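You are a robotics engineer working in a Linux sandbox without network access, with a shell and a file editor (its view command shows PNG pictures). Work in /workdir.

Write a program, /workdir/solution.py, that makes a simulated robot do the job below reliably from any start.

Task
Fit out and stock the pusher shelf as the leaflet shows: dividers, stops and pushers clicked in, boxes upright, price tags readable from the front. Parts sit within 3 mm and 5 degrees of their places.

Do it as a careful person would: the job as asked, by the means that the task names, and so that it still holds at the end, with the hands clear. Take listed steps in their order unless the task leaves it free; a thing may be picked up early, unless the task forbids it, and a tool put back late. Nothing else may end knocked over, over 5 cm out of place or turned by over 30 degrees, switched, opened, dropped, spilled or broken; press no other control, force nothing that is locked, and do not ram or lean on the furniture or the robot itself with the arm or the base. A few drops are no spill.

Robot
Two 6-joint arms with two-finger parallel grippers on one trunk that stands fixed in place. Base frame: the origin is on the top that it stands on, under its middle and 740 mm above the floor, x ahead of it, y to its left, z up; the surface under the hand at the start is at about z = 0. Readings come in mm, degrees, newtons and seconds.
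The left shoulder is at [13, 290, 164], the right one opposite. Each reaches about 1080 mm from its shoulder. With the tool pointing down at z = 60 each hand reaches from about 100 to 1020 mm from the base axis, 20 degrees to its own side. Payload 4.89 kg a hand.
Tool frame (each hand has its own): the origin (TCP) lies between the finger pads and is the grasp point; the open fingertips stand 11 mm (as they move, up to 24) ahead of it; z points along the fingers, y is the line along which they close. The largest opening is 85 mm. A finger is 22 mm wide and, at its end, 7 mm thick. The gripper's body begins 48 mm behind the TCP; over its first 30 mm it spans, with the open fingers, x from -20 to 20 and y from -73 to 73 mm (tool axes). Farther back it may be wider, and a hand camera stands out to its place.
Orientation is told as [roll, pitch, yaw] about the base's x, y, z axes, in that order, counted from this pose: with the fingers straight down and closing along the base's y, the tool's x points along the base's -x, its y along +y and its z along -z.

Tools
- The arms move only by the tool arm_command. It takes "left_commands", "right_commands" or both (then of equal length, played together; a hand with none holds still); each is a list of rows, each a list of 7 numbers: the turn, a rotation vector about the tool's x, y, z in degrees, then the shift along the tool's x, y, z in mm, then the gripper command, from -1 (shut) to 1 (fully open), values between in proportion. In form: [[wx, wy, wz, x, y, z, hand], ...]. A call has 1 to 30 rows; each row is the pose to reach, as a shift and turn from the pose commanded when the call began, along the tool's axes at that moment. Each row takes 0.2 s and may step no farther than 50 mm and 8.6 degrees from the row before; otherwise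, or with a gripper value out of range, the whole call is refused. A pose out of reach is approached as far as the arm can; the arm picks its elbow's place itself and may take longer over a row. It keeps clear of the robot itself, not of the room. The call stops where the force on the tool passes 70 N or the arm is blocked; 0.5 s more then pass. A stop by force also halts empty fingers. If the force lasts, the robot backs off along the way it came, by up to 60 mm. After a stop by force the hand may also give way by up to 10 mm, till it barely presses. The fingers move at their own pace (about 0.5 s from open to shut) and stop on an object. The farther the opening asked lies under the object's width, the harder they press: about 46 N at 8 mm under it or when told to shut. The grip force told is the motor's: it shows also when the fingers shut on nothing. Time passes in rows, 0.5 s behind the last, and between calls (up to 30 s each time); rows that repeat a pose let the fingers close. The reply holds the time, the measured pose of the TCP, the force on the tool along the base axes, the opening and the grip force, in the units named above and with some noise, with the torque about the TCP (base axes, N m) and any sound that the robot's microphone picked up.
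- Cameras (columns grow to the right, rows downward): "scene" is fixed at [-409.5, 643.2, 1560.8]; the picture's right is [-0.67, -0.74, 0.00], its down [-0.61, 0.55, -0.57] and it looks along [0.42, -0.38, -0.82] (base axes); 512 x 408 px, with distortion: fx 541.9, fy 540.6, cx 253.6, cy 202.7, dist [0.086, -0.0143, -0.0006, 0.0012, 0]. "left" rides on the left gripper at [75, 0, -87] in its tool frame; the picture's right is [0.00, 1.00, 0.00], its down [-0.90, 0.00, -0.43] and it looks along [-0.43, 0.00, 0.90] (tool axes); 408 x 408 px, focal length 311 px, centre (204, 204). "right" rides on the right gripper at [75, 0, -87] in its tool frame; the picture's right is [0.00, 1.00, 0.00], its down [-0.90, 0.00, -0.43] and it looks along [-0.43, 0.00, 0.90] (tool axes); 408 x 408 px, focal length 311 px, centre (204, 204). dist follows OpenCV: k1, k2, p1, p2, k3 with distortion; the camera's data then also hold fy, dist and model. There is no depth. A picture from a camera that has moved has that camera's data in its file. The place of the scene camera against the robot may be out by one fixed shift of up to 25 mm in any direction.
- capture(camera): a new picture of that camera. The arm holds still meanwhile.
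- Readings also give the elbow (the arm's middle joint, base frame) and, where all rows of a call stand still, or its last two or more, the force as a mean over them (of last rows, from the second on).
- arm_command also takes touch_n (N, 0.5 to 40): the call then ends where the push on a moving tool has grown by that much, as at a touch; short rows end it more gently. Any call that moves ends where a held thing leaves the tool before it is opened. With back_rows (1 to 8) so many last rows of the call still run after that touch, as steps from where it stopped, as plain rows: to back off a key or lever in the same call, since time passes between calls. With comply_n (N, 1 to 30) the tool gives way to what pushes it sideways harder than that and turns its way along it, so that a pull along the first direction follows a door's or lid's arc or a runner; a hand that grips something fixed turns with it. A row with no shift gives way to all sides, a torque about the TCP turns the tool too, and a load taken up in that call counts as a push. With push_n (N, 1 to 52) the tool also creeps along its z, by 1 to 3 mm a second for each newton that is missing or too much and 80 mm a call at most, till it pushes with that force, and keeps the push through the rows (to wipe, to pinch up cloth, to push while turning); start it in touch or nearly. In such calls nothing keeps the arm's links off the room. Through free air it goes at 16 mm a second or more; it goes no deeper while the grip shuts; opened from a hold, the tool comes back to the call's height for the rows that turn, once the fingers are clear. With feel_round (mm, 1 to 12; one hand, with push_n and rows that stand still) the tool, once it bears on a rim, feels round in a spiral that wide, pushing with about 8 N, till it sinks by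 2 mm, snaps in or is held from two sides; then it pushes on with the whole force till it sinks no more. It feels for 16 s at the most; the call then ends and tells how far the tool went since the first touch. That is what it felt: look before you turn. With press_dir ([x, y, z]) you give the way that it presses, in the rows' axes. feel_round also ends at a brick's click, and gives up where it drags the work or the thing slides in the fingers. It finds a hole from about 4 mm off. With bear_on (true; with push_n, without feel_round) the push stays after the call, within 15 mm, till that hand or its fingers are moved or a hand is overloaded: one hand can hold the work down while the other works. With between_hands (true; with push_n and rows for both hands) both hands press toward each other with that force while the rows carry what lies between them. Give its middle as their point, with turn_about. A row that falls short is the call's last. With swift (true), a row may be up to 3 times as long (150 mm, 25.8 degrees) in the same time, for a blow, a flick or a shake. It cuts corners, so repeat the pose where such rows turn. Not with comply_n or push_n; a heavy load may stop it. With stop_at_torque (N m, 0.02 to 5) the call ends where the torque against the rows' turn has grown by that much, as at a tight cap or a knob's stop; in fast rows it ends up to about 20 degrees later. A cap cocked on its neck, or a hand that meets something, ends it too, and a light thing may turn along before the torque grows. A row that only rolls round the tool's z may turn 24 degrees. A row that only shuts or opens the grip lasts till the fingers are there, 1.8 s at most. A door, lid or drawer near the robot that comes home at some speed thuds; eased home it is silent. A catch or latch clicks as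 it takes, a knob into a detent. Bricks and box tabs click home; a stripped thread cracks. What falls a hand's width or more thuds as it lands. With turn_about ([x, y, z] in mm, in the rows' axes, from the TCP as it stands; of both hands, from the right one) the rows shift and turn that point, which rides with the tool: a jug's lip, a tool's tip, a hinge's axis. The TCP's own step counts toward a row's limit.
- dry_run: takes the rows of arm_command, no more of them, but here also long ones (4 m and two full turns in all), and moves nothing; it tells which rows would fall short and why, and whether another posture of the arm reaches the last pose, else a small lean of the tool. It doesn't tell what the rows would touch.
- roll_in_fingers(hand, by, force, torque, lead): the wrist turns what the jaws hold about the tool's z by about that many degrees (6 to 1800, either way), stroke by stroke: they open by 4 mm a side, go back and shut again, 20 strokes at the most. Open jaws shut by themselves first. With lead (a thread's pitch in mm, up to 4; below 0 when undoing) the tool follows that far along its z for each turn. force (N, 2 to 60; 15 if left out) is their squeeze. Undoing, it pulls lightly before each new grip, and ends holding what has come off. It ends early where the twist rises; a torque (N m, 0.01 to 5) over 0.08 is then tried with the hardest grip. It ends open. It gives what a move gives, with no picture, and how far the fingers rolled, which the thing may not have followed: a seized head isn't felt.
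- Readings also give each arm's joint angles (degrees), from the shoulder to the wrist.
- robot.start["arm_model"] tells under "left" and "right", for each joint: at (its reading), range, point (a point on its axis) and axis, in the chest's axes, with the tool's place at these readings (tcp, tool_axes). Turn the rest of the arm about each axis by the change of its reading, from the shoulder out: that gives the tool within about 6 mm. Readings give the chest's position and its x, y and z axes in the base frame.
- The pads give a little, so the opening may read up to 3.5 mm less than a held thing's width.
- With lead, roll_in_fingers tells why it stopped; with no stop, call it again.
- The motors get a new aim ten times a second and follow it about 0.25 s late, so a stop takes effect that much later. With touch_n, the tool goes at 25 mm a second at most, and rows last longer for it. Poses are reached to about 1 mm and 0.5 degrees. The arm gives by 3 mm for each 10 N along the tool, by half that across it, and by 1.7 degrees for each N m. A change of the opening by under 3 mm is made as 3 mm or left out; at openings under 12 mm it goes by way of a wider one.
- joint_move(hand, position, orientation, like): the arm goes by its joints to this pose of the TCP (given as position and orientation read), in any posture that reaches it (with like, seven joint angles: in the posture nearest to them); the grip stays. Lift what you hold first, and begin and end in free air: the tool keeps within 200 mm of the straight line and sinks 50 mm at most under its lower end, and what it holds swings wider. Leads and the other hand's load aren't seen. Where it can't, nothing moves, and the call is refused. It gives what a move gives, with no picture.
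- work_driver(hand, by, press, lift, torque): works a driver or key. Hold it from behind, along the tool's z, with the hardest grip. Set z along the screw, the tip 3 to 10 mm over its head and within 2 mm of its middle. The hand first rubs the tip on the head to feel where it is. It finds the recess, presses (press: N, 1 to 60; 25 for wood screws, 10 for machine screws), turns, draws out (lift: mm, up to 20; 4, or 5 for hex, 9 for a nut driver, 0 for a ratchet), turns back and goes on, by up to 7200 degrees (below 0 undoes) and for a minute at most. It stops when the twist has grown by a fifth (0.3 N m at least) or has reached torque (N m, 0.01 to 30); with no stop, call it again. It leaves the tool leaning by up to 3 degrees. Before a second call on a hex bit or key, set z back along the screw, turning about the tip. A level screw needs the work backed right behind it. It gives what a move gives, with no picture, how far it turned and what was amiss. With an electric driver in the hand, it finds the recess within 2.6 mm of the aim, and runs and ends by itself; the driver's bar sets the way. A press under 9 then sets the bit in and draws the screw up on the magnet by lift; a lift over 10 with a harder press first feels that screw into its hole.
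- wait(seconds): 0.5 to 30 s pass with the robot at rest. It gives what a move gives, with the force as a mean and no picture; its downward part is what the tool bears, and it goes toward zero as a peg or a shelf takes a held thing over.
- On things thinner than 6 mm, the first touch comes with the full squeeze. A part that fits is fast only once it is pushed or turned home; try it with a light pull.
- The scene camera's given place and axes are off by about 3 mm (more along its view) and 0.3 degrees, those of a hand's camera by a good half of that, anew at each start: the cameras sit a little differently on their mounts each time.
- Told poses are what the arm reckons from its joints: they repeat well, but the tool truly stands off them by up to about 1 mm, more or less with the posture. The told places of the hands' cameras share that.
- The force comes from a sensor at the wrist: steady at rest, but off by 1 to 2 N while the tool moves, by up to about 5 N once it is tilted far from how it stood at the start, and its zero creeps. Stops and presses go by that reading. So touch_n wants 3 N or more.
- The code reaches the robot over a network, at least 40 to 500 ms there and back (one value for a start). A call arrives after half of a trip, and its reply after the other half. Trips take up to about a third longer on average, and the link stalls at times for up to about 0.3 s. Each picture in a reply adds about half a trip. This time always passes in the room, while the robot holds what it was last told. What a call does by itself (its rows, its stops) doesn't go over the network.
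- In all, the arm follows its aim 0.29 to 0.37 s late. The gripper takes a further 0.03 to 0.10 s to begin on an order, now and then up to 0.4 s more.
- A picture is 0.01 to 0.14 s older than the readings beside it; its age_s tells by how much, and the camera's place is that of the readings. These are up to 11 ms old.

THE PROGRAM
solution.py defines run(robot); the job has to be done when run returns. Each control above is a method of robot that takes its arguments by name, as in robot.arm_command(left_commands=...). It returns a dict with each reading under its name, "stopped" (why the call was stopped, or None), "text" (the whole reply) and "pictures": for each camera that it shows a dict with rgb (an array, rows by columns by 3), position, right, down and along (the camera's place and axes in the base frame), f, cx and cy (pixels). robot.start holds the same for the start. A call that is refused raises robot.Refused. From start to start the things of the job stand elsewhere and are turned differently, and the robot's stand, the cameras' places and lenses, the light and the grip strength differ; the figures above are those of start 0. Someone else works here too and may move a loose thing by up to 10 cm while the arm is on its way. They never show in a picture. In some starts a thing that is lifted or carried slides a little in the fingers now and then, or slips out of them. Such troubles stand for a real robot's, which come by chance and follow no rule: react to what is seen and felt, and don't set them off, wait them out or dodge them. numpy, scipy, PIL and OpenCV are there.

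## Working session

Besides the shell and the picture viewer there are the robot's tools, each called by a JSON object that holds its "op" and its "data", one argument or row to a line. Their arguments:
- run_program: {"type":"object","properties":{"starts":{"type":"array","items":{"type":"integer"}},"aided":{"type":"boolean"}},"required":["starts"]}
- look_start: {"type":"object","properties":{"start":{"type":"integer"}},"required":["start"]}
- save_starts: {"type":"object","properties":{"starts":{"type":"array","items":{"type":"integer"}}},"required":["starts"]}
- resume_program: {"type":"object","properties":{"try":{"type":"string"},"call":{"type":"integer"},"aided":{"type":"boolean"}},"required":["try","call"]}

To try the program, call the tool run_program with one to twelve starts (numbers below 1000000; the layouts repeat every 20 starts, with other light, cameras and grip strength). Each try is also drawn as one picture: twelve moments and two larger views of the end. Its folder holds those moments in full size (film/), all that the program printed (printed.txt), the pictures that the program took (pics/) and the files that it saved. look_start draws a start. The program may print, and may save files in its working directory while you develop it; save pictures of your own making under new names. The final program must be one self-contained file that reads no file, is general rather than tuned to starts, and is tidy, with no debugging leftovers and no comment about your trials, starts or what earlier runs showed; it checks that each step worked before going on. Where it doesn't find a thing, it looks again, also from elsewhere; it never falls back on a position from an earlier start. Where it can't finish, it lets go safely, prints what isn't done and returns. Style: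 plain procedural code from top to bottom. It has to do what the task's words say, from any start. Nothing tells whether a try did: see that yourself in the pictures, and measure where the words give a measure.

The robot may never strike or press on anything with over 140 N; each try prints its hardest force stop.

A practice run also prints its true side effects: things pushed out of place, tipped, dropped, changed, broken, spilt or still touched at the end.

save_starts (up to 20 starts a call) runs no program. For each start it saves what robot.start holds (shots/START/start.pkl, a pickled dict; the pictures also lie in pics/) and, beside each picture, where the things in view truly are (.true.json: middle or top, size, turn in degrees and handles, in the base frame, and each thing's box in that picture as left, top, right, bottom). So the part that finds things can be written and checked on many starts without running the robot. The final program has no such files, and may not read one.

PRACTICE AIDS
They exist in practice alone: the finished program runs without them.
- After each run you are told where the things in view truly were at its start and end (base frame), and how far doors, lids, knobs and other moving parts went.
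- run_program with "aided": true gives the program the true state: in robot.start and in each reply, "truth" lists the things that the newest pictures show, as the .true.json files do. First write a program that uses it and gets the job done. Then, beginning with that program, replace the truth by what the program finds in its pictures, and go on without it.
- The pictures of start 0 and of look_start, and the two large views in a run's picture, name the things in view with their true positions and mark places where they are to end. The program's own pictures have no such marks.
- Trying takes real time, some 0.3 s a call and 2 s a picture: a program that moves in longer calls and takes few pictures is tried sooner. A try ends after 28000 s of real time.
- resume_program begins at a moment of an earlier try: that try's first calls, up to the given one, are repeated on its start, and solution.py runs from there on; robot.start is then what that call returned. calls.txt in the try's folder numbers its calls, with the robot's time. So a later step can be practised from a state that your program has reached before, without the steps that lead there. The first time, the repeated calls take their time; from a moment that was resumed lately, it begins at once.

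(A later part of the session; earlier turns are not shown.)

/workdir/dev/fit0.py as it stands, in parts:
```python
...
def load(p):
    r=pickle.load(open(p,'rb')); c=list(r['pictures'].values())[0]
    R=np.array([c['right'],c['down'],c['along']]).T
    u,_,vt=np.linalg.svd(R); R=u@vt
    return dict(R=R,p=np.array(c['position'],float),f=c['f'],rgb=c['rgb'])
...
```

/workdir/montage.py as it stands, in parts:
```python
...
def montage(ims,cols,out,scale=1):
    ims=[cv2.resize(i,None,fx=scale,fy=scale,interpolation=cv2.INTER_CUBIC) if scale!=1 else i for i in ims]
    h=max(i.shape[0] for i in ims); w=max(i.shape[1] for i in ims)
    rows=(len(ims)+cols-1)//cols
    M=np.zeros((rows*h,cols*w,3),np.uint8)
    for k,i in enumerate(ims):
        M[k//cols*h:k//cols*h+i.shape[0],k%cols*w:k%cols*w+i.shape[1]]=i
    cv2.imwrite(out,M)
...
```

View /workdir/view/a.png

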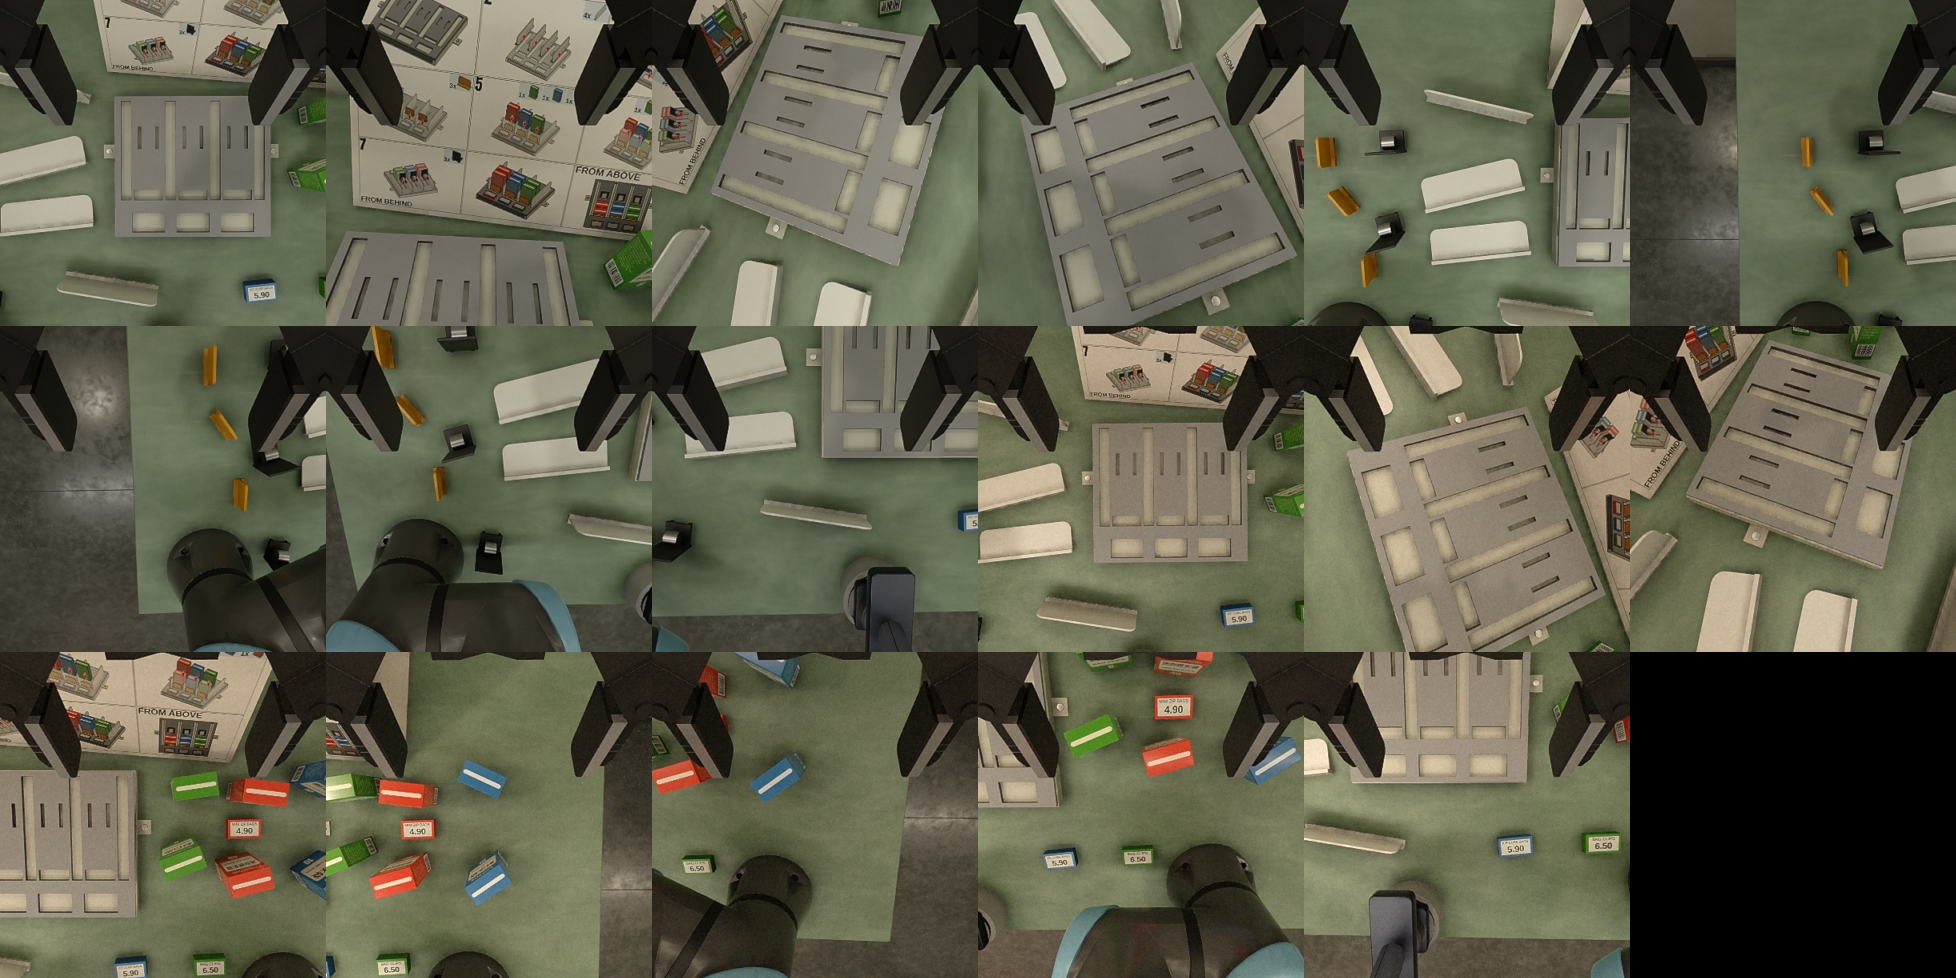

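```bash
cd /workdir; ls; ls dev data runs view | head -120; cat dev/k0.py
```

```text
data
dev
montage.py
pics
runs
shots
solution.py
start0
view
data:
px.pkl
survey0.pkl
survey15.pkl
survey16.pkl
survey17.pkl
survey19.pkl
survey5.pkl
survey7.pkl
survey9.pkl

dev:
base0.py
fit0.py
k0.py
m0.py
pk.py
t1.py
t2.py
t3.py
t4.py

runs:
002_start1
003_start1
004_start1
005_start1
006_start1
007_start1
008_start0
008_start15
008_start16
008_start17
008_start19
008_start5
008_start7
008_start9

view:
a.png
b.png
c.png
leaf.png
leaf2.png
o.png
s1.png
s2.png
import itertools

import cv2
import numpy as np
from scipy.spatial import ConvexHull
from scipy.spatial.transform import Rotation

HANDS = ("left", "right")
SIDE = {"left": 1.0, "right": -1.0}
UP = np.array([0.0, 0.0, 1.0])
inv = np.linalg.inv
norm = np.linalg.norm


def frame(position=(0, 0, 0), turn=(0, 0, 0)):
    """A pose from a position and a rotation vector."""
    pose = np.eye(4)
    pose[:3, :3] = Rotation.from_rotvec(np.array(turn, float), degrees=True).as_matrix()
    pose[:3, 3] = position
    return pose


def turn_of(pose):
    return Rotation.from_matrix(pose[:3, :3]).as_rotvec(degrees=True)


def apply(pose, points):
    return np.asarray(points, float) @ pose[:3, :3].T + pose[:3, 3]


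def unit(vector):
    return vector / np.maximum(norm(vector, axis=-1, keepdims=True), 1e-9)


def between(a, b, share):
    pose = a @ frame(turn=share * turn_of(inv(a) @ b))
    pose[:3, 3] = a[:3, 3] + share * (b[:3, 3] - a[:3, 3])
    return pose


def gap(a, b):
    return norm(a[:3, 3] - b[:3, 3]), norm(turn_of(inv(a) @ b))


TOOL_DOWN = frame(turn=(0, 180, 0))
CAMERA_MOUNT = frame((75, 0, -87), (0, -25.5, 0)) @ frame(turn=(0, 0, 90))
ARM_BASE = np.array([60.0, 420.0, 164.0])
UPPER_ARM, FOREARM, WRIST_ASIDE, WRIST_LINK, WRIST_TO_TCP = 425.0, 392.0, 134.0, 100.0, 242.0
JOINT_RANGE = np.array([[-165, 165], [-90, 107], [12, 161], [-60, 268], [15, 165], [-171, 171]])


def mirror(hand):
    return np.diag([1.0, -SIDE[hand], 1.0, 1.0])


def arm_chain(hand, joints):
    """The tool's pose and the arm's corner points for six joint angles."""
    pan, lift, elbow, pitch, swing, roll = joints
    base = frame(ARM_BASE * (1, -1, 1), (0, 0, pan))
    upper = base @ frame(turn=(0, lift, 0))
    fore = upper @ frame((0, 0, UPPER_ARM), (0, elbow, 0))
    wrist = fore @ frame((0, WRIST_ASIDE, FOREARM), (0, -pitch, 0))
    head = wrist @ frame((WRIST_LINK, 0, 0), (90 - swing, 0, 0))
    tool = head @ frame((0, 0, -WRIST_TO_TCP), (0, 0, -roll)) @ TOOL_DOWN
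    flip = mirror(hand)
    return [flip @ link @ flip for link in (base, upper, fore, wrist, head, tool)]


def arm_joints(hand, tool):
    """The joint angles that give this tool pose with the elbow up, or None."""
    tool = mirror(hand) @ tool @ mirror(hand)
    head = tool[:3, 3] - WRIST_TO_TCP * tool[:3, 2] - ARM_BASE * (1, -1, 1)
    if np.hypot(*head[:2]) < WRIST_ASIDE + 15:
        return None
    pan = np.arctan2(head[1], head[0]) - np.arcsin(WRIST_ASIDE / np.hypot(*head[:2]))
    out, aside = np.array([np.cos(pan), np.sin(pan), 0]), np.array([-np.sin(pan), np.cos(pan), 0])
    link = unit(np.cross(tool[:3, 2], aside))
    wrist = head - WRIST_LINK * link
    reach = np.hypot(wrist @ out, wrist[2])
    bend = (reach ** 2 - UPPER_ARM ** 2 - FOREARM ** 2) / (2 * UPPER_ARM * FOREARM)
    if abs(bend) > 1:
        return None
    elbow = np.arccos(bend)
    lift = np.arctan2(wrist @ out, wrist[2]) - np.arctan2(FOREARM * np.sin(elbow), UPPER_ARM + FOREARM * bend)
    pitch = lift + elbow + np.arctan2(link[2], link @ out)
    swing = np.arccos(tool[:3, 2] @ aside)
    roll = np.arctan2(link @ tool[:3, 1], -link @ tool[:3, 0])
    joints = np.degrees([pan, lift, elbow, pitch, swing, roll])
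    joints[3] = (joints[3] + 76) % 360 - 76
    inside = (joints > JOINT_RANGE[:, 0]) & (joints < JOINT_RANGE[:, 1])
    return joints if inside.all() else None


def tool_pose(reply, hand):
    pose = frame(reply[hand + "_position"])
    pose[:3, :3] = Rotation.from_euler("xyz", reply[hand + "_orientation"], degrees=True).as_matrix()
    return pose @ TOOL_DOWN


def camera_over(position, target, heading):
    """The tool pose that puts the hand camera at position, aimed at target, the fingers toward heading."""
    along = unit(np.subtract(target, position).astype(float))
    right = unit(np.cross(frame(turn=(0, 0, heading))[:3, 0], along))
    camera = frame(position)
    camera[:3, :3] = np.column_stack([right, np.cross(along, right), along])
    return camera @ inv(CAMERA_MOUNT)
```

```bash
cd /workdir; cat dev/m0.py; cat dev/t2.py; cat dev/fit0.py; cat montage.py; cat dev/pk.py; tail -80 solution.py
```

```text
from k0 import *
def solid(corners):
    corners = np.array(corners, float)
    return {"corners": corners, "planes": np.unique(ConvexHull(corners).equations.round(4) + 0.0, axis=0)}
def block(xs, ys, zs):
    return solid(list(itertools.product(xs, ys, zs)))
def prism(outline, axis, ends):
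    return solid([np.insert(np.array(point, float), axis, end) for point in outline for end in ends])
def blade(half, low, high, radius):
    arc = [(half - radius + radius * np.cos(a), high - radius + radius * np.sin(a)) for a in np.radians([0, 30, 60, 90])]
    return [(s * x, z) for x, z in [(half, low)] + arc for s in (-1, 1)]
def ring(centre, radius, count=12):
    angles = np.arange(count) * 2 * np.pi / count
    return np.column_stack([np.cos(angles), np.sin(angles)]) * radius + centre
def mk(q):
    return {
 'divider':[block((-q['dl'],q['dl']),(-q['dw'],q['dw']),(0,q['df'])),prism(blade(q['db'],q['df'],q['dh'],q['dr']),1,(-q['dt'],q['dt']))],
 'stop':[block((-q['sw'],q['sw']),(-q['sl'],q['sl']),(0,q['sf'])),prism(blade(q['sb'],q['sf'],q['sh'],q['sr']),0,(-q['st'],q['st']))],
 'pusher':[block((q['p0'],q['p1']),(-q['pw'],q['pw']),(q['pz'],q['ph'])),block((q['p1'],q['b1']),(-q['bw'],q['bw']),(q['pz'],q['bh'])),block((q['r0'],q['r1']),(q['ri'],q['ro']),(0,q['pz'])),block((q['r0'],q['r1']),(-q['ro'],-q['ri']),(0,q['pz'])),prism(ring((q['cx'],q['cz']),q['cr']),1,(-q['cw'],q['cw']))],
 'tag':[block((-15,15),(-26,26),(0,16))],'box':[block((-15,15),(-28,28),(0,90))]}
Q=dict(dl=80,dw=8,df=6,db=78,dh=54,dr=14,dt=2,sw=8,sl=23,sf=6,sb=23,sh=36,sr=6,st=2,p0=-18,p1=-14,pw=22,pz=6,ph=66,b1=18,bw=18,bh=10,r0=-18,r1=18,ri=11.5,ro=16.5,cx=-2,cz=22,cr=12,cw=10)
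def cam(c):
    T=frame(c['position']); T[:3,:3]=Rotation.from_matrix(np.array([c['right'],c['down'],c['along']]).T).as_matrix(); return T
def proj(T,P,f=311.2):
    X=apply(inv(T),P); return X[...,:2]/np.maximum(X[...,2:],1)*f+203.5
import sys; sys.path.insert(0,'dev')
from fit0 import *
names=['shelf0','shelf1','shA0','shA1','shA2','shB0','shB1','shB2','div0','div1']
C=[load(f'runs/004_start1/{n}.pkl') for n in names]
for c in C: c['g']=cv2.GaussianBlur(c['rgb'].astype('f4').mean(2),(0,0),0.6)
keys=['x','y','z','yaw','rx','ry','rz','tx','ty','tz','pitch','d0','d1','dw','s0','s1','sw','t0','t1','tw','p0','p1','pw','pc','W','L']
q=dict(x=321.6,y=-48,z=26,yaw=0.0,rx=0,ry=0,rz=0,tx=0,ty=0,tz=0,pitch=72,d0=-54.8,d1=106,dw=8.6,s0=-54.8,s1=-37.8,sw=23.6,t0=-107.5,t1=-76.2,tw=26.6,p0=28,p1=65,pw=3,pc=14,W=126,L=114)
def rects(q):
    r=[(q['d0'],q['d1'],k*q['pitch']-q['dw'],k*q['pitch']+q['dw']) for k in(-1.5,-.5,.5,1.5)]
    for k in(-1,0,1):
        v=k*q['pitch']
        r+=[(q['s0'],q['s1'],v-q['sw'],v+q['sw']),(q['t0'],q['t1'],v-q['tw'],v+q['tw'])]
        r+=[(q['p0'],q['p1'],v+s*q['pc']-q['pw'],v+s*q['pc']+q['pw']) for s in(-1,1)]
    return r+[(-q['L'],q['L'],-q['W'],q['W'])]
ns=None
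def samples(q):
    global ns
    P=[];N=[];I=[];cnt=[]
    for i,(a,b,c,d) in enumerate(rects(q)):
        for (p0,p1,n) in[((a,c),(a,d),(1,0)),((b,c),(b,d),(-1,0)),((a,c),(b,c),(0,1)),((a,d),(b,d),(0,-1))]:
            L=np.hypot(p1[0]-p0[0],p1[1]-p0[1]); m=max(1,int(L/4)) if ns is None else ns[len(cnt)]; cnt.append(m)
            t=(np.arange(m)+1)/(m+1)
            P.append(np.outer(1-t,p0)+np.outer(t,p1)); N.append(np.tile(n,(m,1))); I+= [i]*m
    ns=cnt
    P=np.vstack(P);N=np.vstack(N).astype(float)
    R=Rot.from_euler('z',q['yaw'],degrees=True).as_matrix()
    return np.c_[P,np.zeros(len(P))]@R.T+[q['x'],q['y'],q['z']],np.c_[N,np.zeros(len(N))]@R.T,np.array(I)
def proj(c,q,P):
    X=(P-c['p'])@c['R']; X=(X-[q['tx'],q['ty'],q['tz']])@Rot.from_rotvec([q['rx'],q['ry'],q['rz']],degrees=True).as_matrix()
    return X[:,:2]/X[:,2:]*c['f']+203.5
for it,rng in enumerate([7,5,4,3,2,2,1.5,1.5]):
    P,N,I=samples(q); M=[]
    for c in C:
        u=proj(c,q,P); T=np.cross(N,[0,0,1.]); t=proj(c,q,P+T*.1)-u; n=np.c_[-t[:,1],t[:,0]]; n/=np.linalg.norm(n,axis=1)[:,None]
        n*=np.sign(((proj(c,q,P+N*.1)-u)*n).sum(1))[:,None]
        wall=((proj(c,q,P-[0,0,5.])-u)*n).sum(1)
        s=np.arange(-rng-.5,rng+.51,.25)
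        pr=map_coordinates(c['g'],[u[:,1:]+n[:,1:]*s,u[:,:1]+n[:,:1]*s],order=3)
        d=(pr[:,4:]-pr[:,:-4]); ss=s[2:-2]
        slot=np.isin(I,[6,7,10,11,14,15]); outer=I==16
        sign=np.where(outer,1,np.where((wall>0)|slot,-1,1))
        d=d*sign[:,None]; k=d.argmax(1); kk=np.clip(k,1,len(ss)-2); r=np.arange(len(k))
        a,b,e=d[r,kk-1],d[r,kk],d[r,kk+1]; off=ss[kk]+.25*.5*(a-e)/np.minimum(a-2*b+e,-1e-6)
        ok=(k==kk)&(b>3)&(u>8).all(1)&(u<400).all(1)&((wall>3.5)|(wall<-1)|outer)&~((u[:,1]>245)&(abs(u[:,0]-204)>100))
        M.append((ok,u+n*off[:,None],n))
    def res(x):
        qq=dict(zip(keys,x)); P,_,_=samples(qq)
        return np.concatenate([((proj(c,qq,P[ok])-m[ok])*n[ok]).sum(1) for c,(ok,m,n) in zip(C,M)]+[x[4:7]/.2*.3,x[7:10]/2*.3])
    r=least_squares(res,[q[k] for k in keys],loss='soft_l1',f_scale=.3); q=dict(zip(keys,r.x))
    print(len(r.fun),np.median(abs(r.fun)))
print({k:round(float(v),2) for k,v in q.items()})
k=0
for nm,(ok,m,n) in zip(names,M):
    print(nm,ok.sum(),np.median(abs(r.fun[k:k+ok.sum()])).round(2)); k+=ok.sum()
import pickle,numpy as np,cv2
from scipy.spatial.transform import Rotation as Rot
from scipy.optimize import least_squares
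from scipy.ndimage import map_coordinates
def load(p):
    r=pickle.load(open(p,'rb')); c=list(r['pictures'].values())[0]
    R=np.array([c['right'],c['down'],c['along']]).T
    u,_,vt=np.linalg.svd(R); R=u@vt
    return dict(R=R,p=np.array(c['position'],float),f=c['f'],rgb=c['rgb'])
def ortho(c,z,x0,x1,y0,y1,s=3):
    X,Y=np.meshgrid(np.arange(x1,x0,-1/s),np.arange(y1,y0,-1/s),indexing='ij')
    P=(np.stack([X,Y,np.full_like(X,z)],-1)-c['p'])@c['R']
    u=(P[...,0]/P[...,2]*c['f']+203.5).astype('f4'); v=(P[...,1]/P[...,2]*c['f']+203.5).astype('f4')
    return cv2.remap(c['rgb'],u,v,cv2.INTER_CUBIC)
import sys,cv2,numpy as np
def montage(ims,cols,out,scale=1):
    ims=[cv2.resize(i,None,fx=scale,fy=scale,interpolation=cv2.INTER_CUBIC) if scale!=1 else i for i in ims]
    h=max(i.shape[0] for i in ims); w=max(i.shape[1] for i in ims)
    rows=(len(ims)+cols-1)//cols
    M=np.zeros((rows*h,cols*w,3),np.uint8)
    for k,i in enumerate(ims):
        M[k//cols*h:k//cols*h+i.shape[0],k%cols*w:k%cols*w+i.shape[1]]=i
    cv2.imwrite(out,M)
if __name__=='__main__':
    out=sys.argv[1]; cols=int(sys.argv[2]); sc=float(sys.argv[3])
    montage([cv2.imread(f) for f in sys.argv[4:]],cols,out,sc)
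import sys,pickle,glob,cv2
sys.path.insert(0,'/workdir')
from montage import montage
d=sys.argv[1]; out=sys.argv[2]; cols=int(sys.argv[3]); sc=float(sys.argv[4])
ims=[]
for n in sys.argv[5:]:
    r=pickle.load(open(f'{d}/{n}.pkl','rb'))
    im=list(r['pictures'].values())[0]['rgb']
    ims.append(cv2.LUT(im[::-1,::-1,::-1].copy(),(((__import__('numpy').arange(256)/255.)**0.7)*255).astype('uint8')))
montage(ims,cols,out,sc)
    wrist = fore @ frame((0, WRIST_ASIDE, FOREARM), (0, -pitch, 0))
    head = wrist @ frame((WRIST_LINK, 0, 0), (90 - swing, 0, 0))
    tool = head @ frame((0, 0, -WRIST_TO_TCP), (0, 0, -roll)) @ TOOL_DOWN
    flip = mirror(hand)
    return [flip @ link @ flip for link in (base, upper, fore, wrist, head, tool)]


def arm_joints(hand, tool):
    """The joint angles that give this tool pose with the elbow up, or None."""
    tool = mirror(hand) @ tool @ mirror(hand)
    head = tool[:3, 3] - WRIST_TO_TCP * tool[:3, 2] - ARM_BASE * (1, -1, 1)
    if np.hypot(*head[:2]) < WRIST_ASIDE + 15:
        return None
    pan = np.arctan2(head[1], head[0]) - np.arcsin(WRIST_ASIDE / np.hypot(*head[:2]))
    out, aside = np.array([np.cos(pan), np.sin(pan), 0]), np.array([-np.sin(pan), np.cos(pan), 0])
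    link = unit(np.cross(tool[:3, 2], aside))
    wrist = head - WRIST_LINK * link
    reach = np.hypot(wrist @ out, wrist[2])
    bend = (reach ** 2 - UPPER_ARM ** 2 - FOREARM ** 2) / (2 * UPPER_ARM * FOREARM)
    if abs(bend) > 1:
        return None
    elbow = np.arccos(bend)
    lift = np.arctan2(wrist @ out, wrist[2]) - np.arctan2(FOREARM * np.sin(elbow), UPPER_ARM + FOREARM * bend)
    pitch = lift + elbow + np.arctan2(link[2], link @ out)
    swing = np.arccos(tool[:3, 2] @ aside)
    roll = np.arctan2(link @ tool[:3, 1], -link @ tool[:3, 0])
    joints = np.degrees([pan, lift, elbow, pitch, swing, roll])
    joints[3] = (joints[3] + 76) % 360 - 76
    inside = (joints > JOINT_RANGE[:, 0]) & (joints < JOINT_RANGE[:, 1])
    return joints if inside.all() else None


def tool_pose(reply, hand):
    pose = frame(reply[hand + "_position"])
    pose[:3, :3] = Rotation.from_euler("xyz", reply[hand + "_orientation"], degrees=True).as_matrix()
    return pose @ TOOL_DOWN


def camera_over(position, target, heading):
    """The tool pose that puts the hand camera at position, aimed at target, the fingers toward heading."""
    along = unit(np.subtract(target, position).astype(float))
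    right = unit(np.cross(frame(turn=(0, 0, heading))[:3, 0], along))
    camera = frame(position)
    camera[:3, :3] = np.column_stack([right, np.cross(along, right), along])
    return camera @ inv(CAMERA_MOUNT)
import pickle
S={}
def send(robot,h,path,g=1):
    poses=[]; a=tool_pose(S['last'],h)
    for b in path:
        d,w=gap(a,b); n=int(max(1,np.ceil(d/47),np.ceil(w/8.2)))
        poses+=[between(a,b,k/n) for k in range(1,n+1)]; a=b
    while poses:
        a=inv(tool_pose(S['last'],h)); part,poses=poses[:20],poses[20:]
        r=robot.arm_command(**{h+'_commands':[[*map(float,turn_of(a@p)),*map(float,(a@p)[:3,3]),g] for p in part]})
        S['last']=r
        if r['stopped'] or gap(tool_pose(r,h),part[-1])[0]>5:
            print('short',h,r['stopped'],gap(tool_pose(r,h),part[-1]),part[-1][:3,3]); return
def go(robot,h,T):
    a=tool_pose(S['last'],h); q0=arm_joints(h,a); q1=arm_joints(h,T)
    if q1 is None: print('no ik',h,T[:3,3]); return
    n=int(max(1,np.ceil(abs(q1-q0).max()/25))); path=[]
    for k in range(1,n+1):
        P=arm_chain(h,q0+(q1-q0)*k/n)[-1]; P[2,3]=a[2,3]+(T[2,3]-a[2,3])*k/n; path.append(P)
    send(robot,h,path)
def run(robot):
    S['last']=robot.start; pics=[]
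    for h in HANDS:
        a=tool_pose(S['last'],h); a[2,3]=max(a[2,3],340); send(robot,h,[a])
    park={h:frame((330,SIDE[h]*640,340))@TOOL_DOWN for h in HANDS}
    go(robot,'right',park['right'])
    for h in HANDS:
        s=np.array([1,SIDE[h],1])
        views=[((330,0,430),(330,0,0),0),((250,40,300),(330,0,0),-70),((300,-120,290),(330,-20,0),70),((400,220,400),(370,220,0),0),((400,460,400),(370,460,0),0),((340,520,380),(210,500,0),0),((320,300,380),(190,300,0),0),((210,100,380),(160,90,0),0)]
        if h=='left': views.insert(1,((300,-60,300),(520,-80,70),0))
        for c,t,y in views:
            go(robot,h,camera_over(c*s,t*s,y*SIDE[h]))
            r=robot.capture(camera=h); pics.append((h,r['pictures'][h],{k:v for k,v in S['last'].items() if k not in('pictures','text')}))
        if h=='left': go(robot,h,park[h])
    pickle.dump(pics,open('survey.pkl','wb'))
```

```bash
cd /workdir; cat > dev/sv.py <<'E'
import sys,pickle,cv2,numpy as np
sys.path.insert(0,'/workdir')
from montage import montage
S=pickle.load(open(f'/workdir/data/survey{sys.argv[1]}.pkl','rb'))
ims=[cv2.LUT(p['rgb'][::-1,::-1,::-1].copy(),(((np.arange(256)/255.)**0.8)*255).astype('uint8')) for h,p,r in S]
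montage(ims,5,'/workdir/view/a.png',1)
E
python3 dev/sv.py 7; python3 dev/pk.py runs/004_start1 view/b.png 4 1.2 push0 push1 push2 push3 stop0 stop1 lie0 tag0 box1 box2 div0 shA0
```

```text
(no output)
```

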